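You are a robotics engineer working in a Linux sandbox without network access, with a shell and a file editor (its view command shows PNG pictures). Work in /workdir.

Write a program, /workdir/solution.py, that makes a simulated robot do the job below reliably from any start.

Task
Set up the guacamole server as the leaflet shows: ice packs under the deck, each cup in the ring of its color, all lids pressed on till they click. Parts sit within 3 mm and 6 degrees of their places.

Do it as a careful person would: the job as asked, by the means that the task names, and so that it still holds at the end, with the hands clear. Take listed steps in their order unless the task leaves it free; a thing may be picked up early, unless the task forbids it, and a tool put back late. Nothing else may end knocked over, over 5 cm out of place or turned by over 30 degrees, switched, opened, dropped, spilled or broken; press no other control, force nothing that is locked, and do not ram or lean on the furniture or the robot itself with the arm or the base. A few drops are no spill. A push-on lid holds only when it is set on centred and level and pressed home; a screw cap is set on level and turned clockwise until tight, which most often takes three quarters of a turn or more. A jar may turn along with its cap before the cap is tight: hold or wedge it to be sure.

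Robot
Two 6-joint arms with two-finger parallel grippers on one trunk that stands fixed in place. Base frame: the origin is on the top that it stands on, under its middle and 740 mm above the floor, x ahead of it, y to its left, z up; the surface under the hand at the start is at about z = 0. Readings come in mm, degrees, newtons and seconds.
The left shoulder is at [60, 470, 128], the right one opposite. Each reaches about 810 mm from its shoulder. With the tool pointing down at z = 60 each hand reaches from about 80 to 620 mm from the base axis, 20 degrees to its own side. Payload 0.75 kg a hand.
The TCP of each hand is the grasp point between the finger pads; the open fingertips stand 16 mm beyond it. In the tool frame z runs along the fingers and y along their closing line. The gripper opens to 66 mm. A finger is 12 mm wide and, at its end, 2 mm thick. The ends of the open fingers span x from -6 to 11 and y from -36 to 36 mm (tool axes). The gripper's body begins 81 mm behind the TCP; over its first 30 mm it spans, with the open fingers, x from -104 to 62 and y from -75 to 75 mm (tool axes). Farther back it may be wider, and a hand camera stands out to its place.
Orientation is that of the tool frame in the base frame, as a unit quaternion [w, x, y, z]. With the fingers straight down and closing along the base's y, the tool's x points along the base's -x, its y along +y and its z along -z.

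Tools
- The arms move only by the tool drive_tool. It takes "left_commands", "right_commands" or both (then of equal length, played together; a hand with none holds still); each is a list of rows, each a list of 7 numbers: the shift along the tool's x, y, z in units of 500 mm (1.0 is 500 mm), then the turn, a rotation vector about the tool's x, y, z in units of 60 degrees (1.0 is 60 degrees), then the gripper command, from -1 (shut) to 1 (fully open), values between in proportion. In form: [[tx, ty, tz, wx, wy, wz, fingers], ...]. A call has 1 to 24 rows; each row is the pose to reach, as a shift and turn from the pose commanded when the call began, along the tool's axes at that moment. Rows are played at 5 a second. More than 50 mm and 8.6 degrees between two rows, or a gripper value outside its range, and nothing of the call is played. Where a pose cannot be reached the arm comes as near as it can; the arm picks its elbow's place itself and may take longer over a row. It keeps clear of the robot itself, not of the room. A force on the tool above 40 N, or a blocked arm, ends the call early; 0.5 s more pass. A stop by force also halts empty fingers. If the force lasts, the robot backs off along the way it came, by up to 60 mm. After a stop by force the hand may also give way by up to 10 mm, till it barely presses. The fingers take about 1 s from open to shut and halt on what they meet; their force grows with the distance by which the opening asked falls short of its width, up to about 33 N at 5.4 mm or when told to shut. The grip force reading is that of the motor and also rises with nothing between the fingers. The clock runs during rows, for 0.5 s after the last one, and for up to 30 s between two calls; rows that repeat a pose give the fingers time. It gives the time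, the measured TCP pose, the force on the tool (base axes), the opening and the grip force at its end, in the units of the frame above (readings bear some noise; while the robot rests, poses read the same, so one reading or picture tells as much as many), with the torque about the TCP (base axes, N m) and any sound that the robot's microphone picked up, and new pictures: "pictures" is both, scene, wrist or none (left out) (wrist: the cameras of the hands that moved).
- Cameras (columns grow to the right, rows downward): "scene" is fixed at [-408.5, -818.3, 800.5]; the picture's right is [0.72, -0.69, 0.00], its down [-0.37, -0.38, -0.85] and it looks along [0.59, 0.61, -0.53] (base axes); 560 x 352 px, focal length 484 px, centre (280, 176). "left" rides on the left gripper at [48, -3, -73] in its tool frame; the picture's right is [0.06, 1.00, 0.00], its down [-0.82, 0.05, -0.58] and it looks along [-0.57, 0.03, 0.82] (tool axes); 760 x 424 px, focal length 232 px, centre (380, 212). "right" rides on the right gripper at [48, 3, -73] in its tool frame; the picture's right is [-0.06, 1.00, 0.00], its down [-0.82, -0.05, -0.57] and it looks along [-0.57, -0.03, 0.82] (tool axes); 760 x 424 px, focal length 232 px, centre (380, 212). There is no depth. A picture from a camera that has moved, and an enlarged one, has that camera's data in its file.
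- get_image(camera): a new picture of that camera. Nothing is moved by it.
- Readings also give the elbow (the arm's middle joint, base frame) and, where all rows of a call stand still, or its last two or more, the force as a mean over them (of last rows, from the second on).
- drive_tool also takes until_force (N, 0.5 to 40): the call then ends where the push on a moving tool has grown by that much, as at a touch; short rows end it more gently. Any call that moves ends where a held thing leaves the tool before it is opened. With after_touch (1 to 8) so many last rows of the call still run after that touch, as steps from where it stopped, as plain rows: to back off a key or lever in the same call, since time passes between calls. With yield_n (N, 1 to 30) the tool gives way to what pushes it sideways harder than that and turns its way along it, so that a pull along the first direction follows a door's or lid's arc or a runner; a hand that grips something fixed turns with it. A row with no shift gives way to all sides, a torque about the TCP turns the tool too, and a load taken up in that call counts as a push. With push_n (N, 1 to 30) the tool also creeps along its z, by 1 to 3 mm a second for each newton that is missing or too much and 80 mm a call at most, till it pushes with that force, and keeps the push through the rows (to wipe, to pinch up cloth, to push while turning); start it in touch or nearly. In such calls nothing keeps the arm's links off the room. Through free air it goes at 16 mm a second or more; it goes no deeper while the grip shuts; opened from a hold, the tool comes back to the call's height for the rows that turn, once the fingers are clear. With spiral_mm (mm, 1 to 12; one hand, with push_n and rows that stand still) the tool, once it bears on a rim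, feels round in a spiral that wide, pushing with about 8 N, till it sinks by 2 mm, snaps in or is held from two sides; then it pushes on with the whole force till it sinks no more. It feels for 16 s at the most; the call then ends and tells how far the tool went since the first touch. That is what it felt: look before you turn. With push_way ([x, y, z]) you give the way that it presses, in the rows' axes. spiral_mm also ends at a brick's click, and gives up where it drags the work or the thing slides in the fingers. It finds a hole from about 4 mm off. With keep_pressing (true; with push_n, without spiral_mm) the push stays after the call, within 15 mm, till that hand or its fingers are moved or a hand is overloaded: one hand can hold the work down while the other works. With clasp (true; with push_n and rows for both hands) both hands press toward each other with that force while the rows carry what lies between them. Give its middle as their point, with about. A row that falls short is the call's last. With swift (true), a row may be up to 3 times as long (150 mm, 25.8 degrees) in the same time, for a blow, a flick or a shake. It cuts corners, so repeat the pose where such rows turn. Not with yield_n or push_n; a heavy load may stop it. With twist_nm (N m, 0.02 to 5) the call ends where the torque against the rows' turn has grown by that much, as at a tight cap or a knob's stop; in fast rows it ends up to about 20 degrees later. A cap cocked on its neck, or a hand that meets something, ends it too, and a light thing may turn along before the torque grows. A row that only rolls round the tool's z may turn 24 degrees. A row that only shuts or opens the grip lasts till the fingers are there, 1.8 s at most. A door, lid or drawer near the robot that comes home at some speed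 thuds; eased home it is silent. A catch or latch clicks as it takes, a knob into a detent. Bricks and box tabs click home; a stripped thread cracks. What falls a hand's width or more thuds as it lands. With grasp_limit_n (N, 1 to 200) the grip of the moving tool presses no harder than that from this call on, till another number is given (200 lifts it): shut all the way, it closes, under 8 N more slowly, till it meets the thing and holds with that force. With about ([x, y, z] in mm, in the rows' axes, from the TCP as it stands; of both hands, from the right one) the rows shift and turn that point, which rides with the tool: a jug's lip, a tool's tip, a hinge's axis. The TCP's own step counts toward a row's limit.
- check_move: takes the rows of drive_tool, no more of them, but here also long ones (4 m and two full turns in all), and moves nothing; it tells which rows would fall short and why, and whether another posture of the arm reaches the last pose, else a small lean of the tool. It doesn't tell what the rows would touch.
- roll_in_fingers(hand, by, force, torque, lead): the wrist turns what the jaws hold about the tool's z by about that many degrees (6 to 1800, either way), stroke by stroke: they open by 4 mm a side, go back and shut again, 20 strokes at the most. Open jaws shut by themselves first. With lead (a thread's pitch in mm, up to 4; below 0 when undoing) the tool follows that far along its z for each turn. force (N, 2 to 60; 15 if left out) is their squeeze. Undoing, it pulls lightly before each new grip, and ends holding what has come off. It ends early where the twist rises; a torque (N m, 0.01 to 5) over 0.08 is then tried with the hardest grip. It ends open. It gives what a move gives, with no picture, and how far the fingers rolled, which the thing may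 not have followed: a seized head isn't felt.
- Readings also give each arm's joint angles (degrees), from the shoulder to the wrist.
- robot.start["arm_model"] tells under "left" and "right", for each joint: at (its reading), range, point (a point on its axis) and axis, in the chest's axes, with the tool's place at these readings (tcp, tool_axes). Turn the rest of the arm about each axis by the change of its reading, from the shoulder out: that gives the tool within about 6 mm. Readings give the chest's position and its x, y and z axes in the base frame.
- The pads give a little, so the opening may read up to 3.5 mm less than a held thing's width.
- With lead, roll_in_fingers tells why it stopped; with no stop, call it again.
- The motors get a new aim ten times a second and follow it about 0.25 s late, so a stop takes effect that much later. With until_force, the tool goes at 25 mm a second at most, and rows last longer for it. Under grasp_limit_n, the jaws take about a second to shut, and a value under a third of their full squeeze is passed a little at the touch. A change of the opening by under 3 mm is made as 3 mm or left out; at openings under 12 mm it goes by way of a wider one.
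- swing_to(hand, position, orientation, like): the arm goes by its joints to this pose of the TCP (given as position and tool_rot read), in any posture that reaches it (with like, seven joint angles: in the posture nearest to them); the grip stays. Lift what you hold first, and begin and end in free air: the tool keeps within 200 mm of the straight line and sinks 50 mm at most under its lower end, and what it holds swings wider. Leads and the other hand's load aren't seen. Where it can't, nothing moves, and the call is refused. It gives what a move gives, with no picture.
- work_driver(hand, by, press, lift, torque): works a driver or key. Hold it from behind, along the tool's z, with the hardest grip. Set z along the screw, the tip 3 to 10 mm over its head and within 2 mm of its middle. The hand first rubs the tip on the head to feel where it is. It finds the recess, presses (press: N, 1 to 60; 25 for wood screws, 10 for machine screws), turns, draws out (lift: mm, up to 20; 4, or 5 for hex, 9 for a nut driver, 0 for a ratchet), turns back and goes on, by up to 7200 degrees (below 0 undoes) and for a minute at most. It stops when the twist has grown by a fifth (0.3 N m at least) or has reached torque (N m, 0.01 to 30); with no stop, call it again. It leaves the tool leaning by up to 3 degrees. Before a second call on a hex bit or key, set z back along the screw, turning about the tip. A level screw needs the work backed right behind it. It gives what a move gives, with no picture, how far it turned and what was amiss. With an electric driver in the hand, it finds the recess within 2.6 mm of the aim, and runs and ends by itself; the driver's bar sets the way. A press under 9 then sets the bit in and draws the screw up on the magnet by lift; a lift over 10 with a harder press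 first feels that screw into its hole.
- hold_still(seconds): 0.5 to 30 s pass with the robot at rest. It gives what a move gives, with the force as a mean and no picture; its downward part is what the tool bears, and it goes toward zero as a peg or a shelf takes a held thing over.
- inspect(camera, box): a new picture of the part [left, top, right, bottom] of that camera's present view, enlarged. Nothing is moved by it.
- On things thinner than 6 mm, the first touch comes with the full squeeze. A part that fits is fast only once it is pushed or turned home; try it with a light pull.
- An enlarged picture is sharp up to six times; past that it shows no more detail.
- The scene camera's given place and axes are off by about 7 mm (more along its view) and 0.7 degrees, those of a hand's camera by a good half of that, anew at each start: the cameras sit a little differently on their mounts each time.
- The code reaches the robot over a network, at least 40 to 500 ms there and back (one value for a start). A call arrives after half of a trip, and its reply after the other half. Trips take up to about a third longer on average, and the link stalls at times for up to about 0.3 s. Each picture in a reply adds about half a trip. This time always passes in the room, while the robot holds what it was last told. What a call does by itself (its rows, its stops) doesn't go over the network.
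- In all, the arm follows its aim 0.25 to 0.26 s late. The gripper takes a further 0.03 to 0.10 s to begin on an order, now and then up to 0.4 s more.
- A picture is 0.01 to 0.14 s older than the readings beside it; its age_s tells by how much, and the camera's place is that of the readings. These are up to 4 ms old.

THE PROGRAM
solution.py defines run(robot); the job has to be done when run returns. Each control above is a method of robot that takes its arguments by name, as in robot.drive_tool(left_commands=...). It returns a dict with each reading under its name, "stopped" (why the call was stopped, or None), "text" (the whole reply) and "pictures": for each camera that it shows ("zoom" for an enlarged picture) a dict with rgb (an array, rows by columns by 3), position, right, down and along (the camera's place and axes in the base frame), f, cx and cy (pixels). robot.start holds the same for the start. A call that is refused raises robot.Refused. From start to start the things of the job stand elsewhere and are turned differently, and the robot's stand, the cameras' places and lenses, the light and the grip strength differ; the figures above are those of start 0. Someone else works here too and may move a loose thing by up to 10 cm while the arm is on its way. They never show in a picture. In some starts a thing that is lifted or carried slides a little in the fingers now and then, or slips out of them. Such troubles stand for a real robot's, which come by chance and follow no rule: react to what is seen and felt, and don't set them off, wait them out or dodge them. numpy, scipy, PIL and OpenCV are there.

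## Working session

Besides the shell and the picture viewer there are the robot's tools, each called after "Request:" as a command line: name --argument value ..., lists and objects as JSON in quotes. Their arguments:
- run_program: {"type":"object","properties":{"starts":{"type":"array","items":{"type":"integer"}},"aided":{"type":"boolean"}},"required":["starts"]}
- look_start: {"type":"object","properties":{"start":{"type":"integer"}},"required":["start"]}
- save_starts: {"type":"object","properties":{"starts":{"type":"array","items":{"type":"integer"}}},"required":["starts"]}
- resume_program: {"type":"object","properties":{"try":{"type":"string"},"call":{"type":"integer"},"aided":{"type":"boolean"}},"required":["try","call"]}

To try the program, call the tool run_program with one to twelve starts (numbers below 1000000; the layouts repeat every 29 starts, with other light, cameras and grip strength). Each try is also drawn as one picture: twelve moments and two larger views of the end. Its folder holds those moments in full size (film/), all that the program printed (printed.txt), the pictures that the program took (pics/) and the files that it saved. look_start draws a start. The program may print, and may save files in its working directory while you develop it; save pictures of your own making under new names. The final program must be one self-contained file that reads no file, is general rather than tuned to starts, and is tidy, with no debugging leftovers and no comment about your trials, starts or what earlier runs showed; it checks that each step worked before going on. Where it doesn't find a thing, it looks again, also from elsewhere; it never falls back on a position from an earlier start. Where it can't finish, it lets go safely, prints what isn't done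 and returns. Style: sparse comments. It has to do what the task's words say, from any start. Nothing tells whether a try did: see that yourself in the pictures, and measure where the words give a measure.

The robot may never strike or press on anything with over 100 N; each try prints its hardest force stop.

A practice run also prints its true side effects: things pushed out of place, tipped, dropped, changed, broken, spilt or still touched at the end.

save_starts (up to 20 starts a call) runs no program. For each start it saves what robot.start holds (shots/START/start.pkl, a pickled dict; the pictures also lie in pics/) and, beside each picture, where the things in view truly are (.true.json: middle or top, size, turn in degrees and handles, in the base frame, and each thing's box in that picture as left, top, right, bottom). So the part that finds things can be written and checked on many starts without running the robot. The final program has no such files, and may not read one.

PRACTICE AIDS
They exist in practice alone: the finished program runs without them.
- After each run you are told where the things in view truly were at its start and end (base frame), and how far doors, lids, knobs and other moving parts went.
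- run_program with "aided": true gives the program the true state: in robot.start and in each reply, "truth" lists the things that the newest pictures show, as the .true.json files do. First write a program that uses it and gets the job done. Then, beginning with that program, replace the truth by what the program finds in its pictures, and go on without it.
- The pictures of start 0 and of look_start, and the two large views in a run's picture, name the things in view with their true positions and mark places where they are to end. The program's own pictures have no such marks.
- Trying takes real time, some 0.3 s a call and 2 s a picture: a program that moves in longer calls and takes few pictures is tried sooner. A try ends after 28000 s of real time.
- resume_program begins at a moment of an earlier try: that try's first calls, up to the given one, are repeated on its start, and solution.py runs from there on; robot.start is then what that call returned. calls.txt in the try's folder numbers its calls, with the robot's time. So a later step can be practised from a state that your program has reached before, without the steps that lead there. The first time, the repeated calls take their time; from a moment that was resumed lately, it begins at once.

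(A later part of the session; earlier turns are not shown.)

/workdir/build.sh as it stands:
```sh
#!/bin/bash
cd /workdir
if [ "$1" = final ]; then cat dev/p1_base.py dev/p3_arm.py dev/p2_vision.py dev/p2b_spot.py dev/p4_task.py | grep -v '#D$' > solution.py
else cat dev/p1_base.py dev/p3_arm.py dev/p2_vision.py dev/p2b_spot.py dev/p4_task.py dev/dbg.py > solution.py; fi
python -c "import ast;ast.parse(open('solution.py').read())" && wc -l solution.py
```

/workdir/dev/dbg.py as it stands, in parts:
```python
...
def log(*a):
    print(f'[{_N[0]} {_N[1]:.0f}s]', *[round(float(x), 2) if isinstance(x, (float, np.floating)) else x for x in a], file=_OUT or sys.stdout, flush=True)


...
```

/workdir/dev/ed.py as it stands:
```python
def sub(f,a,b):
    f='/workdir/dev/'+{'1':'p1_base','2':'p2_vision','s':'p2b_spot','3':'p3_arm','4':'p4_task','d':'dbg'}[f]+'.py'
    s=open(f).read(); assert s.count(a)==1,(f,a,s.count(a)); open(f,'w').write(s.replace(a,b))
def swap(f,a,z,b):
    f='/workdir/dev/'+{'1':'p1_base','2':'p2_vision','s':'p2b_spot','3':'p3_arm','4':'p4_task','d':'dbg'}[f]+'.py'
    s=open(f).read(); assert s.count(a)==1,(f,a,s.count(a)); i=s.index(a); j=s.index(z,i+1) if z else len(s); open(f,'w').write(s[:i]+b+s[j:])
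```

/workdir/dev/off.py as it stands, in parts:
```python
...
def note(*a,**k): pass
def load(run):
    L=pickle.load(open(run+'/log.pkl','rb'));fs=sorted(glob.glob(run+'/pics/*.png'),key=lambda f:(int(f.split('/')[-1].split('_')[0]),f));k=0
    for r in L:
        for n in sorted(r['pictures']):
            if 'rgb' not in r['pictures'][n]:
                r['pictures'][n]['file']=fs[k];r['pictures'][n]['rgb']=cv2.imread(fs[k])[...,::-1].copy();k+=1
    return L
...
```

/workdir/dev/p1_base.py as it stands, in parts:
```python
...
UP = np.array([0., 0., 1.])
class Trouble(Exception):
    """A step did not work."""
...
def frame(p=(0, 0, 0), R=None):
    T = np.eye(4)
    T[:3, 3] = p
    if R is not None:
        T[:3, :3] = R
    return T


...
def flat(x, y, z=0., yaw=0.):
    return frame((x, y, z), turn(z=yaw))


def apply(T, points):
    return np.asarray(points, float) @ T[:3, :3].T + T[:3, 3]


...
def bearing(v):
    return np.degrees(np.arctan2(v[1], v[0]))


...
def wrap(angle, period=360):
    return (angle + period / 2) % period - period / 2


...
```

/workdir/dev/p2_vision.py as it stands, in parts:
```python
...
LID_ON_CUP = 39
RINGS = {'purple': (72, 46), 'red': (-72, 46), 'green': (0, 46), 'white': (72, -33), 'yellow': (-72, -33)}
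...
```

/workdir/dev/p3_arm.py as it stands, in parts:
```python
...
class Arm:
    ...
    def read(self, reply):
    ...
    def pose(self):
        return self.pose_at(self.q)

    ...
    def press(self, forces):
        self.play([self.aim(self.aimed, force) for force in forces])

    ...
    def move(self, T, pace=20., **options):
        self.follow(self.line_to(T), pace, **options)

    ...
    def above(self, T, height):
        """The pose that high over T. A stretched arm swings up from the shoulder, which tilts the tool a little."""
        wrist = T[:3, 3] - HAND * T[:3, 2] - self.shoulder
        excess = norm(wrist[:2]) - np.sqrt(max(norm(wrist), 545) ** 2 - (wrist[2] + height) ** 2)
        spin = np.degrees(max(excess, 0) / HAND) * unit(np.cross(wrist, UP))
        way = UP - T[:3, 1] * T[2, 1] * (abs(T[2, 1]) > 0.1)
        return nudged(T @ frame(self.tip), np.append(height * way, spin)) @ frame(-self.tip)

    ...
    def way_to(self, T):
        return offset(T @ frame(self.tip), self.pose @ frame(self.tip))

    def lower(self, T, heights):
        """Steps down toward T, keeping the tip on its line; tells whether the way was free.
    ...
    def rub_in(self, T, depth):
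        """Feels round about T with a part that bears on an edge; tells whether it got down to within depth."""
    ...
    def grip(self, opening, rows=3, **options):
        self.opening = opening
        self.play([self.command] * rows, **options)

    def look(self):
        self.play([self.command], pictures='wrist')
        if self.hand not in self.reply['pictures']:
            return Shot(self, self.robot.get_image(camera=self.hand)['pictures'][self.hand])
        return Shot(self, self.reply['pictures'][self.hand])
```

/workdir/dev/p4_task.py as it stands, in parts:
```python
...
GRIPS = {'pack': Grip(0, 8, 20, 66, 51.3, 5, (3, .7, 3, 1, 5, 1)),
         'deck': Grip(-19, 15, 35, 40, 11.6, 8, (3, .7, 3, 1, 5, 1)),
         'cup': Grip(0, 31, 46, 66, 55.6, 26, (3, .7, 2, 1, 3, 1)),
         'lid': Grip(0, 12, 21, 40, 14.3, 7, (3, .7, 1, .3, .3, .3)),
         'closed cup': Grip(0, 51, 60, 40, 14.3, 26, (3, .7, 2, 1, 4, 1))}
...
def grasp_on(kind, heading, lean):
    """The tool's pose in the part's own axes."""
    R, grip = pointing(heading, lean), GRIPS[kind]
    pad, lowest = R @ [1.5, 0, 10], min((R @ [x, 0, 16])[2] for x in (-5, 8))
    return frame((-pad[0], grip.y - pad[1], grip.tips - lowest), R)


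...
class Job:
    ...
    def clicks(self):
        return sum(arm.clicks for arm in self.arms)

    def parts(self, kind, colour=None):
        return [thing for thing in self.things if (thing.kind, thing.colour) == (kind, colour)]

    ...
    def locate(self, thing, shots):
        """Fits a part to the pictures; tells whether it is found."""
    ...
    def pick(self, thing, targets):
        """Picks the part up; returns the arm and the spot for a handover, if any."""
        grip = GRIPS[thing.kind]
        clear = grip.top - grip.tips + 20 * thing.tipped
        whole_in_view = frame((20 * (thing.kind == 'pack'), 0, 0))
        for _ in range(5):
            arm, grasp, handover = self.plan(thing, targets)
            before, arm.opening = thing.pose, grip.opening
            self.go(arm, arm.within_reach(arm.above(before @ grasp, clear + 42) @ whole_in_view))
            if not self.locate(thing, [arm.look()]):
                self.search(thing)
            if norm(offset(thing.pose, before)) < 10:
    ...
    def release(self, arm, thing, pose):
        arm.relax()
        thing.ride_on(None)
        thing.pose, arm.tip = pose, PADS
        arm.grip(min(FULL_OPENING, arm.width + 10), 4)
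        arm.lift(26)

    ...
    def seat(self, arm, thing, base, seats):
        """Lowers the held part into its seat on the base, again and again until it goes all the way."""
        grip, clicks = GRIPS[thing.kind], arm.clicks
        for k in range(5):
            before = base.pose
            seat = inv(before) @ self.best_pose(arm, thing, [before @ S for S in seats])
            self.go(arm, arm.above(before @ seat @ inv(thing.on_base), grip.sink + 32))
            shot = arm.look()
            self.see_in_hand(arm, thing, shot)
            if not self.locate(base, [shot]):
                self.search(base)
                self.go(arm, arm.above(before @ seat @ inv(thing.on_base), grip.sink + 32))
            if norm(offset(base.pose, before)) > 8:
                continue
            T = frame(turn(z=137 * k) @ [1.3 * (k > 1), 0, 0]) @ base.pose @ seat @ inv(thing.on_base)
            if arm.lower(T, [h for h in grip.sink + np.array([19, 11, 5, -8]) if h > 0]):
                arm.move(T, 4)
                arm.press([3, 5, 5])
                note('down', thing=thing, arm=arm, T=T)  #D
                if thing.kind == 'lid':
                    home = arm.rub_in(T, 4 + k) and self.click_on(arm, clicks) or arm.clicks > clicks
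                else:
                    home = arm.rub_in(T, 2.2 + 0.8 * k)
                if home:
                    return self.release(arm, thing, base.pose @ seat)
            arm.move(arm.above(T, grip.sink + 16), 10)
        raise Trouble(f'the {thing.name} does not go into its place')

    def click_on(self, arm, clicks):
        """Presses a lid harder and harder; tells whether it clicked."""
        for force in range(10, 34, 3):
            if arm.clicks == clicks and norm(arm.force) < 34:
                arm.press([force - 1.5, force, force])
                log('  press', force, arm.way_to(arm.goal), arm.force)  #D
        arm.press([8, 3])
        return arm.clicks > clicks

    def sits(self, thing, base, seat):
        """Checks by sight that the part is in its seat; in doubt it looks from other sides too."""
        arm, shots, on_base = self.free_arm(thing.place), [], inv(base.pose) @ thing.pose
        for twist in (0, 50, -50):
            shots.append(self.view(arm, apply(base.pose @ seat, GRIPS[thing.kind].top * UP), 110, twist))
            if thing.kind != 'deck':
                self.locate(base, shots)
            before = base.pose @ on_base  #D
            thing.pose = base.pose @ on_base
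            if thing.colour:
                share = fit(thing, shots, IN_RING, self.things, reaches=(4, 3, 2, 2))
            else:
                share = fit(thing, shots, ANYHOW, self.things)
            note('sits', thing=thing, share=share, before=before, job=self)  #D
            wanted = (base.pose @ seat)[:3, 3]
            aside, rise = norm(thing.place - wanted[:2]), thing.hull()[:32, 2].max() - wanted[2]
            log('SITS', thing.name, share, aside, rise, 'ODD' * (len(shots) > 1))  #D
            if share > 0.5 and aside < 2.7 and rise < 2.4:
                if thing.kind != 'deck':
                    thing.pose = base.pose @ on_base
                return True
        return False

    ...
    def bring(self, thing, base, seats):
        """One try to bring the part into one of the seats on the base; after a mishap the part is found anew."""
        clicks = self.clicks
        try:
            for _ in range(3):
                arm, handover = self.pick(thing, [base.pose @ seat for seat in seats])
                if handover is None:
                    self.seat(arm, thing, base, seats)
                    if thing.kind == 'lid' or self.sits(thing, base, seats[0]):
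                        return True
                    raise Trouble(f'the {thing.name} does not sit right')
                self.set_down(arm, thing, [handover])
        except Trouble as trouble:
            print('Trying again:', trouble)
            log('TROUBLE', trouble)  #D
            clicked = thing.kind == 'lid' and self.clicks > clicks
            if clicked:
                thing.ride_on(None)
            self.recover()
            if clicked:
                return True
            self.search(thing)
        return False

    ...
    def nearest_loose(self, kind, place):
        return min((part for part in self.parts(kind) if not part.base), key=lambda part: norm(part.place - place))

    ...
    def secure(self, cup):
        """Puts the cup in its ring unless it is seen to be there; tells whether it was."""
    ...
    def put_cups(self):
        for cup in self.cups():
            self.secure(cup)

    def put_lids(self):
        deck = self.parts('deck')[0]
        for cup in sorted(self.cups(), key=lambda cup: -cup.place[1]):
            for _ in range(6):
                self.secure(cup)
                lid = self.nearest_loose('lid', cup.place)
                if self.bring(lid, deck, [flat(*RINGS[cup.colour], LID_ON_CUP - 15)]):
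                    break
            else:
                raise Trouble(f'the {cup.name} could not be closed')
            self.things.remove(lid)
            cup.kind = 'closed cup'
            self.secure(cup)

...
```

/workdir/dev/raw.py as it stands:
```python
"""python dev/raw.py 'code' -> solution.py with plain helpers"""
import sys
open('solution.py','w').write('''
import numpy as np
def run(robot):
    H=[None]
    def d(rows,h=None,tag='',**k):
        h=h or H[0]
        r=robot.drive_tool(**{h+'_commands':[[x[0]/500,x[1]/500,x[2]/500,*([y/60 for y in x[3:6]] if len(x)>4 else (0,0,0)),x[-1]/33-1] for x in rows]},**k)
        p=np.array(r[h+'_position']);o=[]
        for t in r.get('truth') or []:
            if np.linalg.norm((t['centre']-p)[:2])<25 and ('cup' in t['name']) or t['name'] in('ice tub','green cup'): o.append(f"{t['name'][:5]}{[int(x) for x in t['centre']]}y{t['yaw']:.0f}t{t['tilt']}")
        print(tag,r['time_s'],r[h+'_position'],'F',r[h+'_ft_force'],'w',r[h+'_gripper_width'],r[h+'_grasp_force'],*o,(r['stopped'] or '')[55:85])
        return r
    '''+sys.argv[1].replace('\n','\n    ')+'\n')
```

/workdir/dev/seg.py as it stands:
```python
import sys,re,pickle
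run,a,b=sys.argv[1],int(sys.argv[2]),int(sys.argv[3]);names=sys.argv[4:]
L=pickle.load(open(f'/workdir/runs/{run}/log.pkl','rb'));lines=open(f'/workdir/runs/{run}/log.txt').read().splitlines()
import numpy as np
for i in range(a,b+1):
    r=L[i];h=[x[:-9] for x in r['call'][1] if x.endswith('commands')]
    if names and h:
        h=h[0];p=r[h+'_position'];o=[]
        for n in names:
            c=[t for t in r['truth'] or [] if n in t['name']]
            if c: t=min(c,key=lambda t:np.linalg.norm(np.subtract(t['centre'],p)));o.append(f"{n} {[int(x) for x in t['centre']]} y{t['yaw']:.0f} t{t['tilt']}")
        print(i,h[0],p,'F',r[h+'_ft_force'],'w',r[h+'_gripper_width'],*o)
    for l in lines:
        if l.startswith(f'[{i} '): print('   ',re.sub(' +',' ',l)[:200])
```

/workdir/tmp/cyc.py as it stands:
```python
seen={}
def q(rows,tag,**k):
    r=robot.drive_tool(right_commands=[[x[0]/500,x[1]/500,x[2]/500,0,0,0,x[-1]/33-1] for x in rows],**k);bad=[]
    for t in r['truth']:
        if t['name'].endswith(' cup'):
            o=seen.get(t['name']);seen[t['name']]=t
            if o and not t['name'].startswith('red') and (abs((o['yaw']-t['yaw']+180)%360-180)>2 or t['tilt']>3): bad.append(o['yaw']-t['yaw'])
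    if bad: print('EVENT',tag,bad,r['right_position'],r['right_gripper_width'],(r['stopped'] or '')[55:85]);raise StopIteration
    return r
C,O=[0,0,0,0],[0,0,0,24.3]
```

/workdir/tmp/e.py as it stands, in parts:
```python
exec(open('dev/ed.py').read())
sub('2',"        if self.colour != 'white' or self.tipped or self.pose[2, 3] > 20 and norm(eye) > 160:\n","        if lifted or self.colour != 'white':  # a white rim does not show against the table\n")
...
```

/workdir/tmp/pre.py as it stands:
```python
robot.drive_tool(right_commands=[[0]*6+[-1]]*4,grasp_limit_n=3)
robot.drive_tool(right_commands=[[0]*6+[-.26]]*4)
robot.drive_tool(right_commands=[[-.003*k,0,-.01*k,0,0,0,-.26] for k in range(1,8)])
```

```bash
cd /workdir; cat > tmp/exp3.py <<'E'
deck = job.parts('deck')[0]; seen = {}; arm = job.arms[1]
cups = {c.colour: c for c in job.cups()}
def check(tag, own, robot=robot, seen=seen):
    bad = []
    for t in robot.calls[-1]['truth'] or []:
        if t['name'].endswith(' cup'):
            o = seen.get(t['name']); seen[t['name']] = t
            if o and (abs(wrap(o['yaw'] - t['yaw'])) > (8 if t['name'].startswith(own) else 2) or t['tilt'] > 3): bad.append((t['name'][:3], int(wrap(o['yaw'] - t['yaw']))))
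    if bad and tag: print('EVENT', tag, bad)
    return bad
def over(cup, dz, job=job, arm=arm, deck=deck):
    target = lambda: frame(cup.pose[:3, 3] + [0, 0, dz]) @ grasp_on(cup.kind, bearing(cup.pose[:3, 3] - arm.shoulder), 15)
    job.go(arm, arm.above(target(), 45)); job.locate(deck if cup.base else cup, [arm.look()]); T = target()
    arm.lower(T, (22, 8)); arm.move(T, 3)
    return T
E
python dev/resume.py 025_start35 315 "$(cat tmp/exp3.py)
arm.opening = 0
T = over(cups['red'], 9); check('', 'red')
for k in range(20):
    arm.press([4, 12, 18]); f = arm.force[2]
    arm.follow([arm.joints_for(arm.above(T, h)) for h in (0, 3, 6, 6.5, 6, 3, 0)], 3)
    if check(('W', k), 'red'): break
print('W', k, f)
arm.lift(30); arm.opening = 66
T = over(cups['green'], 0); check('', 'green')
for k in range(5):
    robot.drive_tool(right_commands=([[0] * 6 + [-1]] * 3 + [[0] * 6 + [1]]) * 4)
    if check(('X', k), 'green'): break
arm.lift(40)
arm, _ = job.pick(cups['red'], [cups['red'].pose]); job.back_off(arm); arm.opening = 26
T = over(cups['red'], 0, arm=arm); check('', 'red')
for k in range(6):
    r = robot.drive_tool(**{arm.hand + '_commands': ([[0] * 6 + [-1]] * 3 + [[0] * 6 + [-.26]]) * 4})
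    print(r[arm.hand + '_position'], seen['red cup']['centre'], seen['red cup']['yaw'])
    if check(('Y', k), 'red'): break
arm.lift(30)
" "$(cat tmp/pre.py)"
```

```text
1514 solution.py
```

Request:
resume_program --try "025_start35" --call 315 --aided true

```text
start 35: the program ran to its end; ended at 879 s after 93 calls; force stops 0; side effects: none; picture: runs/038_start35/film.png
truly, at the start (base frame, mm): ice tub middle [307.0, -20.0, 25.0], turned -90.0 degrees; ice pack middle [511.0, 305.0, 10.0], turned -62.0 degrees; ice pack middle [443.0, 139.0, 10.0], turned 2.0 degrees; cup deck middle [168.0, 268.0, 18.0], turned -127.0 degrees; green cup middle [149.0, 56.0, 23.0], turned 17.0 degrees; red cup middle [342.0, -391.0, 23.0], turned -175.0 degrees; purple cup middle [154.0, -252.0, 23.0], turned -69.0 degrees; yellow cup middle [51.0, -182.0, 23.0], turned 145.0 degrees; white cup middle [300.0, -280.0, 23.0], turned -150.0 degrees; cup lid middle [467.0, -105.0, 11.0], turned -111.0 degrees; cup lid middle [136.0, -57.0, 11.0], turned 96.0 degrees; cup lid middle [175.0, -366.0, 11.0], turned -118.0 degrees; cup lid middle [430.0, -411.0, 11.0], turned -170.0 degrees; cup lid middle [450.0, -272.0, 11.0], turned -53.0 degrees; tall glass middle [427.0, -498.0, 45.0], turned -90.0 degrees; guacamole server leaflet middle [633.0, -20.0, 133.0], turned -90.0 degrees
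truly, at the end (base frame, mm): ice tub middle [307.0, -19.0, 25.0], turned -90.0 degrees; ice pack middle [306.0, 36.0, 16.0], turned -91.0 degrees; cup deck middle [307.0, -18.0, 61.0], turned -90.0 degrees; green cup middle [352.0, -18.0, 51.0], turned 2.0 degrees; red cup middle [235.0, 170.0, 23.0], turned -27.0 degrees; purple cup middle [352.0, -91.0, 51.0], turned -84.0 degrees; yellow cup middle [274.0, 55.0, 51.0], turned 115.0 degrees; white cup middle [273.0, -90.0, 51.0], turned -136.0 degrees; cup lid middle [235.0, 170.0, 50.0], turned -98.0 degrees; cup lid middle [136.0, -57.0, 11.0], turned 96.0 degrees; cup lid middle [175.0, -366.0, 11.0], turned -118.0 degrees; cup lid middle [430.0, -411.0, 11.0], turned -170.0 degrees; cup lid middle [450.0, -272.0, 11.0], turned -53.0 degrees; pit collar middle [254.0, -493.0, 12.0], turned -90.0 degrees; tall glass middle [342.0, -580.0, 45.0], turned -90.0 degrees; pit collar middle [342.0, -493.0, 12.0], turned -90.0 degrees
W 19 18.7
[231.7, 167.2, 66.0] [234.0, 167.0, 23.0] -11.0
[231.7, 167.0, 66.0] [235.0, 168.0, 23.0] -16.0
EVENT ('Y', 1) [('red', 11)]
```

```bash
cd /workdir; python dev/raw.py "$(cat tmp/cyc.py)
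H[0]='right'
try:
    d([[-3,0,-4,0]])
    for k in range(8):
        r=q([C,C,C,O]*4,('cycle',k))
    d([O])
    d([[-1.5*k,0,-5*k,24.3] for k in range(1,5)])
    d([C]*2)
    for k in range(16):
        r=d([[.6*j,0,2*j,0] if k<5 else [1.3*j,0,1.7*j,0] for j in (1,2,2)])
        if 'snap' in r['text']: print('SNAP');break
    d([[-2.6*j,0,-4*j,0] for j in range(1,14)])
except StopIteration: pass"
```

```text
(no output)
```

Request:
resume_program --try "025_start35" --call 310 --aided true

```text
start 35: the program ran to its end; ended at 717 s after 19 calls; force stops 0; side effects: none; picture: runs/039_start35/film.png
truly, at the start (base frame, mm): ice tub middle [307.0, -20.0, 25.0], turned -90.0 degrees; ice pack middle [511.0, 305.0, 10.0], turned -62.0 degrees; ice pack middle [443.0, 139.0, 10.0], turned 2.0 degrees; cup deck middle [168.0, 268.0, 18.0], turned -127.0 degrees; green cup middle [149.0, 56.0, 23.0], turned 17.0 degrees; red cup middle [342.0, -391.0, 23.0], turned -175.0 degrees; purple cup middle [154.0, -252.0, 23.0], turned -69.0 degrees; yellow cup middle [51.0, -182.0, 23.0], turned 145.0 degrees; white cup middle [300.0, -280.0, 23.0], turned -150.0 degrees; cup lid middle [467.0, -105.0, 11.0], turned -111.0 degrees; cup lid middle [136.0, -57.0, 11.0], turned 96.0 degrees; cup lid middle [175.0, -366.0, 11.0], turned -118.0 degrees; cup lid middle [430.0, -411.0, 11.0], turned -170.0 degrees; cup lid middle [450.0, -272.0, 11.0], turned -53.0 degrees; tall glass middle [427.0, -498.0, 45.0], turned -90.0 degrees; guacamole server leaflet middle [633.0, -20.0, 133.0], turned -90.0 degrees
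truly, at the end (base frame, mm): ice tub middle [307.0, -18.0, 25.0], turned -90.0 degrees; ice pack middle [306.0, 37.0, 16.0], turned -90.0 degrees; ice pack middle [307.0, -73.0, 16.0], turned -90.0 degrees; cup deck middle [308.0, -18.0, 61.0], turned -90.0 degrees; green cup middle [354.0, -18.0, 51.0], turned 3.0 degrees; red cup middle [353.0, 53.0, 51.0], turned -11.0 degrees; purple cup middle [353.0, -90.0, 51.0], turned -84.0 degrees; yellow cup middle [275.0, 55.0, 51.0], turned 115.0 degrees; white cup middle [274.0, -89.0, 51.0], turned -136.0 degrees; cup lid middle [353.0, 53.0, 78.0], turned -80.0 degrees; cup lid middle [136.0, -57.0, 11.0], turned 96.0 degrees; cup lid middle [175.0, -366.0, 11.0], turned -118.0 degrees; cup lid middle [430.0, -411.0, 11.0], turned -170.0 degrees; cup lid middle [450.0, -272.0, 11.0], turned -53.0 degrees; guacamole server leaflet middle [633.0, -20.0, 133.0], turned -90.0 degrees; clamp knob middle [152.0, 700.0, 10.0], turned -90.0 degrees
 654.3 [359.0, 43.1, 94.1] F [-8.1, -13.0, 1.7] w 14.3 27.1 ice t[307, -19, 25]y-90t0 green[353, -19, 51]y3t0 red c[354, 54, 51]y-10t0 cup l[354, 54, 79]y-81t0 
 701.3 [359.2, 44.7, 93.9] F [-1.9, -3.5, 4.1] w 23.9 0.0 ice t[307, -19, 25]y-90t0 green[353, -19, 51]y3t0 red c[354, 54, 51]y-9t0 cup l[354, 54, 79]y-77t0 
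 703.0 [357.5, 41.5, 103.3] F [-7.1, -12.9, -3.6] w 24.4 0.1 ice t[307, -19, 25]y-90t0 green[353, -19, 51]y3t0 red c[353, 53, 51]y-10t0 cup l[353, 52, 79]y-78t0 
 704.6 [358.3, 41.2, 104.9] F [-1.3, -2.9, 0.6] w 0.0 19.0 ice t[307, -19, 25]y-90t0 green[353, -19, 51]y3t0 red c[354, 55, 51]y-10t0 cup l[355, 55, 79]y-79t0 
 706.1 [358.4, 41.5, 105.0] F [-1.4, -3.5, 4.3] w 0.0 19.0 ice t[307, -19, 25]y-90t0 green[353, -19, 51]y3t0 red c[354, 55, 51]y-10t0 cup l[355, 56, 79]y-79t1 
 707.6 [358.7, 42.4, 105.5] F [2.0, 4.5, 12.7] w 0.0 18.8 ice t[307, -19, 25]y-90t0 green[353, -19, 51]y3t0 red c[355, 55, 52]y-10t2 cup l[355, 56, 79]y-79t2 
 709.1 [358.7, 42.7, 105.5] F [1.2, 2.3, 13.7] w 0.0 19.1 ice t[307, -19, 25]y-90t0 green[353, -19, 51]y3t0 red c[355, 55, 52]y-10t2 cup l[355, 56, 79]y-79t2 
 710.6 [359.2, 43.3, 105.9] F [-0.1, -0.3, 17.9] w 0.0 19.0 ice t[307, -19, 25]y-90t0 green[353, -18, 51]y3t0 red c[355, 55, 52]y-10t3 cup l[355, 57, 79]y-79t4 
 712.1 [359.0, 42.6, 105.3] F [-1.9, -3.0, 18.4] w 0.0 18.7 ice t[307, -18, 25]y-90t0 green[353, -18, 51]y3t0 red c[355, 55, 52]y-10t2 cup l[355, 57, 79]y-79t3 
 713.6 [358.6, 41.8, 104.4] F [-4.2, -6.8, 21.2] w 0.0 19.1 ice t[307, -18, 25]y-90t0 green[354, -18, 51]y3t0 red c[355, 55, 51]y-11t1 cup l[355, 56, 78]y-79t2 
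SNAP
 717.1 [366.6, 55.6, 141.3] F [-10.4, -19.2, -6.5] w 0.0 19.2 ice t[307, -18, 25]y-90t0 green[354, -18, 51]y3t0 red c[353, 53, 51]y-11t0 cup l[353, 53, 78]y-80t0
```

```bash
cd /workdir; python - <<'E'
import pickle,glob,numpy as np
out=[]
for run in sorted(glob.glob('runs/0[12]*')):
    try: L=pickle.load(open(run+'/log.pkl','rb'))
    except Exception: continue
    o=[]
    for i,r in enumerate(L):
        if 'heard: snap' in r['text']:
            h=[a[:-9] for a in r['call'][1] if a.endswith('commands')]
            if h: o.append(f"{L[i-1][h[0]+'_ft_force'][2]:.0f}>{r[h[0]+'_ft_force'][2]:.0f}")
    if o: out.append(run[5:]+' '+' '.join(o))
print(' | '.join(out))
E
grep -h "down lid" runs/029*/log.txt | sed 's/  */ /g' | cut -d' ' -f4-14 | awk '{printf "%s; ", $0}'; grep -h "ODD" runs/029*/log.txt | sed 's/  */ /g' | cut -c1-150
```

```text
014_start1 10>11 12>15 16>19 | 019_start1 11>20 12>23 12>15 18>22 4>14 | 020_start0 11>19 10>14 6>17 12>19 12>23 | 020_start2 10>17 14>21 19>23 10>16 16>27 | 020_start3 13>21 9>17 18>23 7>15 6>11 | 020_start4 18>18 17>24 17>26 19>31 10>19 | 021_start12 19>25 20>23 6>13 6>12 19>21 | 021_start15 14>19 20>16 12>19 13>14 9>13 | 021_start22 17>20 17>19 16>24 15>19 15>17 | 021_start5 16>19 15>19 13>16 16>18 18>16 | 021_start8 12>14 12>15 17>20 11>10 14>15 | 025_start10 6>9 15>12 16>19 16>17 19>20 | 025_start11 12>18 8>16 19>23 7>10 16>13 | 025_start13 7>11 11>14 7>11 12>18 8>14 | 025_start35 16>22 12>13 18>22 13>15 20>22 | 025_start36 8>12 8>16 19>23 18>16 18>18 | 025_start38 20>20 7>11 15>15 12>22 14>13 | 029_start14 17>18 24>17 10>17 17>22 19>20 | 029_start16 9>12 17>26 9>8 20>24 10>17 | 029_start19 10>18 16>16 5>12 5>10 23>21 | 029_start20 13>22 4>15 6>11 19>19 20>18 | 029_start35 14>22 11>13 21>23 16>20 21>19 | 029_start36 9>10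 12>14 17>19 14>15 19>24
lid [-0.1 -0.2 1.1 0.1 0.2 0. ] F [-1.3 -4.6; lid [-0.2 0.8 1.6 0.3 0.2 -0.1] F [ -6.2 -11.1; lid [ 0.2 0.3 1.3 0.4 -0. -0. ] F [-3.5; lid [ 0.1 0.3 1.4 0.1 -0.1 -0.4] F [ 0.9; lid [ 0.8 0.3 0.8 0.1 -0.1 -0.3] F [ 2.1; lid [ 0.8 1.2 1.7 0.4 -0. 0.2] F [-0.5 -0.3; lid [-0. 0.5 1.6 0.5 -0.1 -0.3] F [ 0.1 0.4; lid [-0.2 0.4 0.4 0.2 0.1 -0.2] F [-1.5 -3.6 8.4]; lid [-0.3 0.1 1.8 0.3 -0.2 -0.1] F [-1.1 -1.9 11.9]; lid [-0.1 0.1 0.3 0.5 0.1 0.4] F [-0.1 -0.9 9.8]; lid [-0.2 -0.1 1.3 -0.2 0.1 -0.2] F [ 0.5 0.2; lid [ 0.9 0.1 1.5 -0.2 -0.5 0.2] F [ 0.2; lid [-0.5 -1. 0.3 -0.7 -0.3 -0.1] F [-5. -6.4 4.7]; lid [-0.6 -0.3 1.3 0. 0. 0.2] F [ -7.7 -12.4; lid [-0.5 0.3 1.3 0.3 -0. -0.4] F [ 1.6 2.2; lid [-0.4 -0.1 1.4 -0.2 -0.2 -0. ] F [-0.3 2.2; lid [-0. 0.3 1.3 -0.1 -0.5 -0. ] F [ -6.2; lid [-0.2 0.4 1.2 -0.2 -0.6 0.1] F [-1.2 -2.5 5.8]; lid [ 0.3 -0. 1. 0.1 -0.3 -0.3] F [-3. -5.3; lid [ 0.2 1. 0.6 -0.1 -0.4 0.3] F [ -2.5; lid [ 0.5 0.8 2. 0.3 -0.2 -0.3] F [-2.6 -3.2; lid [ 1.1 -0.1 0.7 0.2 -0.5 0.1] F [-1.6 2.1; lid [ 0.5 0.8 1.8 0.1 -0.6 -0. ] F [; lid [ 1.1 0.7 0.5 0. -0.3 0.1] F [-8.1 -9.9; lid [ 0.4 0.6 0.8 -0.1 -0.3 0. ] F [; lid [ 0.2 -0.4 1.4 -0. -0.3 -0. ] F [-2.5; lid [ 0.5 -0.5 0.6 -0.2 -0.1 -0.3] F [-1. 2.1; lid [ 0.4 0.3 1.5 0. -0.2 0.3] F [ 5.2; lid [ 0.8 0.3 -0.2 0.1 -0.3 0. ] F [; lid [ 0.4 1. 1.7 0.1 -0.5 0.6] F [ 0.6; [42 81s] ODD missing ['a lid']
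[70 167s] rub [ 0.41 -2.23 -0.38] [ 5.4 -16.2 0.5] ODD
[94 205s] rub [ 0.64 -1.35 -0.91] [ 7.5 -17. 1.7] ODD
[102 258s] SITS pack 0.96 1.75 -0.05 ODD
[42 95s] ODD missing ['a lid']
[124 333s] rub [ 1.79 -2.55 -2.04] [ 7.5 -21.8 2.7] ODD
[133 355s] SITS pack 0.84 2.68 0.01 ODD
```

```bash
cd /workdir; python - <<'E'
exec(open('dev/ed.py').read())
sub('4',"        grip, clicks = GRIPS[thing.kind], arm.clicks\n        for k in range(5):","        grip = GRIPS[thing.kind]\n        for k in range(5):")
swap('4',"                arm.move(T, 4)\n                arm.press([3, 5, 5])","            arm.move(arm.above(T, grip.sink + 16), 10)",
"""                arm.move(T, 4)
                arm.press([1.5, 1.5] if thing.kind == 'lid' else [3, 5, 5])
                note('down', thing=thing, arm=arm, T=T)  #D
                if arm.rub_in(T, 2.2 + 0.8 * (k + (thing.kind == 'lid'))):
                    return self.release(arm, thing, base.pose @ seat)
""")
swap('4',"    def click_on(self","    def sits(self",
'''    def click_on(self, arm, lid, clicks):
        """Presses on the knob with the shut fingertips, harder and harder, until the lid clicks."""
        R = arm.goal[:3, :3]
        lowest = np.array([np.clip(2.5 - 60 * R[2, 0], -3, 8), 0, 16])
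        T = frame(apply(lid.pose, GRIPS['lid'].top * UP), R) @ frame(-lowest)
        arm.grip(0, 2)
        if arm.lower(T, (15, 9)):
            arm.move(arm.above(T, 1), 3)
            for force in range(7, 34, 3):
                log('  press', force, arm.way_to(T), arm.force)  #D
                if self.clicks > clicks or norm(arm.force) > 34 or arm.way_to(T)[2] > 6:
                    break
                arm.press([force - 1.5, force, force])
            arm.press([8, 3])
        arm.move(arm.above(T, 20), 8)

''')
sub('4',"""                    if thing.kind == 'lid' or self.sits(thing, base, seats[0]):
                        return True
                    raise Trouble(f'the {thing.name} does not sit right')
""","""                    if thing.kind == 'lid' and self.clicks == clicks:
                        self.click_on(arm, thing, clicks)
                    else: log('early snap ODD' * (thing.kind == 'lid'))  #D
                    if self.clicks > clicks if thing.kind == 'lid' else self.sits(thing, base, seats[0]):
                        return True
                    raise Trouble(f'the {thing.name} is not home')
""")
sub('4',"""                self.secure(cup)
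                lid = self.nearest_loose('lid', cup.place)
                if self.bring(lid, deck, [flat(*RINGS[cup.colour], LID_ON_CUP - 15)]):""","""                lid = self.nearest_loose('lid', cup.place)
                if norm(lid.place - cup.place) > 45:
                    self.secure(cup)
                if self.bring(lid, deck, [flat(*RINGS[cup.colour], LID_ON_CUP - 14)]):""")
E
./build.sh; grep -l "rub.*ODD" runs/029*/log.txt; python dev/seg.py 029_start19 64 76 pack tub | cut -c1-170
```

```text
1521 solution.py
runs/029_start16/log.txt
runs/029_start36/log.txt
64 l [324.5, 44.2, 69.1] F [0.9, -0.2, 2.7] w 51.3 pack [322, 42, 54] y-87 t0 tub [319, 97, 25] y-87 t0
65 l [324.4, 44.2, 68.8] F [0.5, -0.7, 2.5] w 51.3 pack [322, 42, 53] y-87 t0 tub [319, 97, 25] y-87 t0
    [65 174s] in hand pack 0.95 [-0. -0.1 -0.1 0.1 -0. 0.1] err [-0.3 0.7 -0. ] tilt 0 0.1
    [65 174s] locate tub 1.0 [-0.1 -0.2 0.3 0.1 -0. 0.1] err [0.3 0.8 0.3] tilt 0 0.1
66 l [324.7, 44.1, 55.2] F [0.4, -1.1, 2.7] w 51.3 pack [322, 42, 40] y-88 t0 tub [319, 97, 25] y-87 t0
    [66 176s] miss 24 [-0.13 0.22 0.88 0.01 -0.14 0.32] [ 0.4 -1.1 2.7]
67 l [325.0, 43.7, 48.5] F [1.1, -0.3, 1.0] w 51.3 pack [322, 42, 33] y-87 t1 tub [319, 97, 25] y-87 t0
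    [67 177s] miss 16 [-0.35 0.57 -0.41 -0.12 -0.27 0.02] [ 1.1 -0.3 1. ]
68 l [324.6, 44.8, 42.0] F [0.9, -0.8, 2.3] w 51.3 pack [322, 43, 27] y-87 t1 tub [319, 97, 25] y-87 t0
    [68 178s] miss 10 [ 0.01 -0.57 0.07 -0.24 -0.17 -0.14] [ 0.9 -0.8 2.3]
69 l [324.8, 44.4, 32.1] F [0.4, 0.0, 5.1] w 51.3 pack [322, 43, 17] y-87 t1 tub [319, 97, 25] y-87 t0
70 l [325.0, 44.5, 31.3] F [2.1, -4.7, 12.4] w 51.3 pack [322, 43, 16] y-88 t0 tub [319, 97, 25] y-87 t0
    [70 182s] down pack [ 0.4 0.2 -0.7 0.1 -0. -0.6] F [ 2.1 -4.7 12.4]
    [70 182s] rub [-0.44 -0.22 0.75] [ 2.1 -4.7 12.4] 
71 l [325.0, 44.8, 32.3] F [-3.0, 3.9, -5.1] w 51.3 pack [322, 43, 17] y-88 t0 tub [319, 97, 25] y-87 t0
72 l [325.1, 44.5, 32.9] F [2.0, -3.3, -3.0] w 61.4 pack [322, 43, 16] y-88 t0 tub [319, 97, 25] y-87 t0
73 l [325.0, 45.0, 54.2] F [3.0, -3.8, -4.7] w 61.4 pack [322, 43, 16] y-88 t0 tub [319, 97, 25] y-87 t0
    [73 187s] route left 2.62 [324.98 45.2 136.25] [326.8 45.3 105. ] 
74 l [321.6, 45.4, 134.0] F [4.0, -5.2, -3.2] w 66.1 pack [322, 43, 16] y-88 t0 tub [319, 97, 25] y-87 t0
75 l [321.6, 45.4, 134.4] F [4.4, -5.8, -2.8] w 66.1 pack [322, 43, 16] y-88 t0 tub [319, 97, 25] y-87 t0
    [75 191s] locate tub 1.0 [ 0. 0.1 0.1 -0.1 0. -0.1] err [0.3 0.9 0.4] tilt 0 0.0
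    [75 191s] sits pack 1.0 [ 0.6 0.8 -1.8 0.6 -0.6 -0.5] err [ 0.3 0.6 -1.3] tilt 0 0.9
    [75 191s] SITS pack 1.0 1.02 -0.75 
    [75 191s] plan pack [465.67 495.65] direct 6.63 best 6.63 left 10.0 False
    [75 191s] route left 2.62 [459.36 510.88 82.1 ] [392.17 278.04 109.17] 
76 l [456.2, 506.4, 81.1] F [1.5, 0.0, 4.2] w 66.1 pack [465, 492, 10] y22 t0 tub [319, 97, 25] y-87 t0
```

Request:
run_program --starts '[17,18,21,23,24]' --aided true

```text
start 17: the program ran to its end; ended at 812 s after 444 calls; force stops 0; side effects: none; picture: runs/040_start17/film.png
truly, at the start (base frame, mm): ice tub middle [215.0, -14.0, 25.0], turned -144.0 degrees; ice pack middle [397.0, 311.0, 10.0], turned -12.0 degrees; ice pack middle [453.0, 39.0, 10.0], turned -166.0 degrees; cup deck middle [174.0, 247.0, 18.0], turned -165.0 degrees; green cup middle [428.0, -299.0, 23.0], turned 164.0 degrees; red cup middle [60.0, -253.0, 23.0], turned -61.0 degrees; purple cup middle [199.0, -386.0, 23.0], turned -81.0 degrees; yellow cup middle [466.0, -197.0, 23.0], turned -79.0 degrees; white cup middle [338.0, -240.0, 23.0], turned 9.0 degrees; cup lid middle [252.0, -198.0, 11.0], turned -90.0 degrees; cup lid middle [217.0, -290.0, 11.0], turned -75.0 degrees; cup lid middle [310.0, -334.0, 11.0], turned -167.0 degrees; cup lid middle [475.0, -386.0, 11.0], turned -89.0 degrees; cup lid middle [468.0, -106.0, 11.0], turned 11.0 degrees; tall glass middle [427.0, -498.0, 45.0], turned -90.0 degrees; pit collar middle [342.0, -493.0, 12.0], turned -90.0 degrees
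truly, at the end (base frame, mm): ice tub middle [215.0, -14.0, 25.0], turned -144.0 degrees; ice pack middle [261.0, 18.0, 16.0], turned 36.0 degrees; ice pack middle [171.0, -47.0, 16.0], turned 36.0 degrees; cup deck middle [216.0, -13.0, 61.0], turned -144.0 degrees; green cup middle [242.0, -51.0, 51.0], turned -145.0 degrees; red cup middle [301.0, -8.0, 51.0], turned -85.0 degrees; purple cup middle [184.0, -93.0, 51.0], turned -60.0 degrees; yellow cup middle [255.0, 57.0, 51.0], turned -22.0 degrees; white cup middle [137.0, -29.0, 51.0], turned 45.0 degrees; cup lid middle [255.0, 57.0, 78.0], turned -70.0 degrees; cup lid middle [137.0, -29.0, 78.0], turned -38.0 degrees; cup lid middle [242.0, -51.0, 78.0], turned -129.0 degrees; cup lid middle [184.0, -93.0, 78.0], turned -53.0 degrees; cup lid middle [301.0, -8.0, 78.0], turned 32.0 degrees; tall glass middle [342.0, -580.0, 45.0], turned -90.0 degrees; pit collar middle [342.0, -493.0, 12.0], turned -90.0 degrees
Trying again: the fingers missed the pack
The server is set up.

start 18: the program ran to its end; ended at 856 s after 463 calls; force stops 0; side effects: none; picture: runs/040_start18/film.png
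truly, at the start (base frame, mm): ice tub middle [307.0, -20.0, 25.0], turned -90.0 degrees; ice pack middle [471.0, 213.0, 10.0], turned 178.0 degrees; ice pack middle [463.0, 35.0, 10.0], turned 31.0 degrees; cup deck middle [270.0, 277.0, 18.0], turned -74.0 degrees; green cup middle [330.0, -190.0, 23.0], turned 7.0 degrees; red cup middle [339.0, -393.0, 23.0], turned -127.0 degrees; purple cup middle [530.0, -313.0, 23.0], turned 33.0 degrees; yellow cup middle [469.0, -182.0, 23.0], turned -41.0 degrees; white cup middle [400.0, -275.0, 23.0], turned -81.0 degrees; cup lid middle [133.0, -101.0, 11.0], turned 157.0 degrees; cup lid middle [283.0, -293.0, 11.0], turned -96.0 degrees; cup lid middle [165.0, -220.0, 11.0], turned 68.0 degrees; cup lid middle [458.0, -412.0, 11.0], turned -109.0 degrees; cup lid middle [481.0, -93.0, 11.0], turned -90.0 degrees; guacamole server leaflet middle [642.0, -31.0, 133.0], turned -91.0 degrees; pit collar middle [342.0, -493.0, 12.0], turned -90.0 degrees
truly, at the end (base frame, mm): ice tub middle [307.0, -19.0, 25.0], turned -90.0 degrees; cup deck middle [307.0, -20.0, 61.0], turned -90.0 degrees; green cup middle [353.0, -21.0, 51.0], turned -112.0 degrees; red cup middle [352.0, 51.0, 51.0], turned -38.0 degrees; purple cup middle [352.0, -93.0, 51.0], turned 78.0 degrees; yellow cup middle [274.0, 53.0, 51.0], turned -6.0 degrees; white cup middle [274.0, -92.0, 51.0], turned -49.0 degrees; cup lid middle [274.0, 53.0, 78.0], turned -174.0 degrees; cup lid middle [274.0, -92.0, 78.0], turned -83.0 degrees; cup lid middle [353.0, -21.0, 78.0], turned 52.0 degrees; cup lid middle [352.0, -93.0, 78.0], turned -64.0 degrees; cup lid middle [352.0, 51.0, 78.0], turned -61.0 degrees; pit collar middle [254.0, -493.0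, 12.0], turned -90.0 degrees; pit collar middle [342.0, -493.0, 12.0], turned -90.0 degrees; tall glass middle [342.0, -580.0, 45.0], turned -90.0 degrees; tall glass middle [427.0, -498.0, 45.0], turned -90.0 degrees
Trying again: the fingers missed the purple cup
The server is set up.

start 21: the program ran to its end; ended at 777 s after 425 calls; force stops 0; side effects: none; picture: runs/040_start21/film.png
truly, at the start (base frame, mm): ice tub middle [218.0, 18.0, 25.0], turned 17.0 degrees; ice pack middle [417.0, 330.0, 10.0], turned -130.0 degrees; ice pack middle [453.0, 130.0, 10.0], turned -6.0 degrees; cup deck middle [153.0, 256.0, 18.0], turned -172.0 degrees; green cup middle [339.0, -174.0, 23.0], turned -98.0 degrees; red cup middle [346.0, -404.0, 23.0], turned -139.0 degrees; purple cup middle [565.0, -305.0, 23.0], turned 110.0 degrees; yellow cup middle [448.0, -181.0, 23.0], turned -43.0 degrees; white cup middle [412.0, -303.0, 23.0], turned -58.0 degrees; cup lid middle [221.0, -181.0, 11.0], turned -70.0 degrees; cup lid middle [68.0, -227.0, 11.0], turned 53.0 degrees; cup lid middle [155.0, -346.0, 11.0], turned 11.0 degrees; cup lid middle [510.0, -425.0, 11.0], turned -27.0 degrees; cup lid middle [437.0, -39.0, 11.0], turned -81.0 degrees; guacamole server leaflet middle [616.0, -7.0, 133.0], turned -90.0 degrees; pit collar middle [254.0, -493.0, 12.0], turned -90.0 degrees
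truly, at the end (base frame, mm): ice tub middle [218.0, 18.0, 25.0], turned 17.0 degrees; cup deck middle [218.0, 19.0, 61.0], turned -163.0 degrees; green cup middle [231.0, -26.0, 51.0], turned -95.0 degrees; red cup middle [301.0, -3.0, 51.0], turned -136.0 degrees; purple cup middle [163.0, -48.0, 51.0], turned -97.0 degrees; yellow cup middle [277.0, 72.0, 51.0], turned -25.0 degrees; white cup middle [139.0, 28.0, 51.0], turned -26.0 degrees; cup lid middle [139.0, 28.0, 78.0], turned -68.0 degrees; cup lid middle [301.0, -3.0, 78.0], turned 25.0 degrees; cup lid middle [231.0, -26.0, 78.0], turned 13.0 degrees; cup lid middle [163.0, -48.0, 78.0], turned 51.0 degrees; cup lid middle [277.0, 72.0, 78.0], turned -64.0 degrees; tall glass middle [342.0, -580.0, 45.0], turned -90.0 degrees; pit collar middle [342.0, -493.0, 12.0], turned -90.0 degrees; pit collar middle [254.0, -493.0, 12.0], turned -90.0 degrees; tall glass middle [427.0, -498.0, 45.0], turned -90.0 degrees
The server is set up.

start 23: the program ran to its end; ended at 1123 s after 521 calls; force stops 0; side effects: none; picture: runs/040_start23/film.png
truly, at the start (base frame, mm): ice tub middle [235.0, 244.0, 25.0], turned 176.0 degrees; ice pack middle [511.0, 483.0, 10.0], turned -135.0 degrees; ice pack middle [439.0, 299.0, 10.0], turned 26.0 degrees; cup deck middle [308.0, 558.0, 18.0], turned 0.0 degrees; green cup middle [539.0, -82.0, 23.0], turned 76.0 degrees; red cup middle [420.0, -53.0, 23.0], turned 109.0 degrees; purple cup middle [134.0, -263.0, 23.0], turned -142.0 degrees; yellow cup middle [482.0, -173.0, 23.0], turned -66.0 degrees; white cup middle [218.0, 27.0, 23.0], turned -11.0 degrees; cup lid middle [333.0, 48.0, 11.0], turned 115.0 degrees; cup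 lid middle [123.0, -137.0, 11.0], turned 45.0 degrees; cup lid middle [289.0, -189.0, 11.0], turned -6.0 degrees; cup lid middle [384.0, -163.0, 11.0], turned 91.0 degrees; cup lid middle [457.0, 102.0, 11.0], turned 137.0 degrees; pit collar middle [254.0, -293.0, 12.0], turned -90.0 degrees; pit collar middle [342.0, -293.0, 12.0], turned -90.0 degrees
truly, at the end (base frame, mm): ice tub middle [235.0, 244.0, 25.0], turned 176.0 degrees; cup deck middle [235.0, 245.0, 61.0], turned 176.0 degrees; green cup middle [231.0, 199.0, 51.0], turned 158.0 degrees; red cup middle [303.0, 193.0, 51.0], turned 119.0 degrees; purple cup middle [160.0, 205.0, 51.0], turned -57.0 degrees; yellow cup middle [309.0, 272.0, 51.0], turned 20.0 degrees; white cup middle [166.0, 283.0, 51.0], turned -2.0 degrees; cup lid middle [166.0, 283.0, 78.0], turned 110.0 degrees; cup lid middle [160.0, 205.0, 78.0], turned 101.0 degrees; cup lid middle [231.0, 199.0, 78.0], turned 3.0 degrees; cup lid middle [303.0, 193.0, 78.0], turned 146.0 degrees; cup lid middle [309.0, 272.0, 78.0], turned 148.0 degrees; tall glass middle [342.0, -380.0, 45.0], turned -90.0 degrees; sprouting rack middle [317.0, -570.0, 41.0], turned -90.0 degrees; pit collar middle [254.0, -380.0, 12.0], turned -90.0 degrees; tall glass middle [427.0, -380.0, 45.0], turned -90.0 degrees
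The server is set up.

start 24: the program ran to its end; ended at 797 s after 453 calls; force stops 0; side effects: none; picture: runs/040_start24/film.png
truly, at the start (base frame, mm): ice tub middle [315.0, 75.0, 25.0], turned -88.0 degrees; ice pack middle [518.0, 406.0, 10.0], turned 27.0 degrees; ice pack middle [478.0, 221.0, 10.0], turned 8.0 degrees; cup deck middle [268.0, 397.0, 18.0], turned -136.0 degrees; green cup middle [483.0, -60.0, 23.0], turned 35.0 degrees; red cup middle [145.0, -314.0, 23.0], turned 148.0 degrees; purple cup middle [382.0, -258.0, 23.0], turned 153.0 degrees; yellow cup middle [122.0, 31.0, 23.0], turned -124.0 degrees; white cup middle [376.0, -156.0, 23.0], turned -125.0 degrees; cup lid middle [149.0, 201.0, 11.0], turned -78.0 degrees; cup lid middle [151.0, -67.0, 11.0], turned -158.0 degrees; cup lid middle [556.0, -230.0, 11.0], turned -95.0 degrees; cup lid middle [273.0, -303.0, 11.0], turned 75.0 degrees; cup lid middle [173.0, -218.0, 11.0], turned 69.0 degrees; guacamole server leaflet middle [635.0, 80.0, 133.0], turned -90.0 degrees; pit collar middle [254.0, -393.0, 12.0], turned -90.0 degrees
truly, at the end (base frame, mm): ice tub middle [315.0, 75.0, 25.0], turned -88.0 degrees; cup deck middle [315.0, 75.0, 61.0], turned -88.0 degrees; green cup middle [361.0, 77.0, 51.0], turned 54.0 degrees; red cup middle [358.0, 150.0, 51.0], turned -177.0 degrees; purple cup middle [363.0, 5.0, 51.0], turned 168.0 degrees; yellow cup middle [281.0, 145.0, 51.0], turned -169.0 degrees; white cup middle [285.0, 2.0, 51.0], turned -109.0 degrees; cup lid middle [358.0, 150.0, 78.0], turned -47.0 degrees; cup lid middle [281.0, 145.0, 78.0], turned -142.0 degrees; cup lid middle [363.0, 5.0, 78.0], turned -60.0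 degrees; cup lid middle [285.0, 2.0, 78.0], turned 47.0 degrees; cup lid middle [361.0, 77.0, 78.0], turned 85.0 degrees; tall glass middle [342.0, -480.0, 45.0], turned -90.0 degrees; pit collar middle [254.0, -480.0, 12.0], turned -90.0 degrees; tall glass middle [427.0, -480.0, 45.0], turned -90.0 degrees; pit collar middle [342.0, -393.0, 12.0], turned -90.0 degrees
The server is set up.
```

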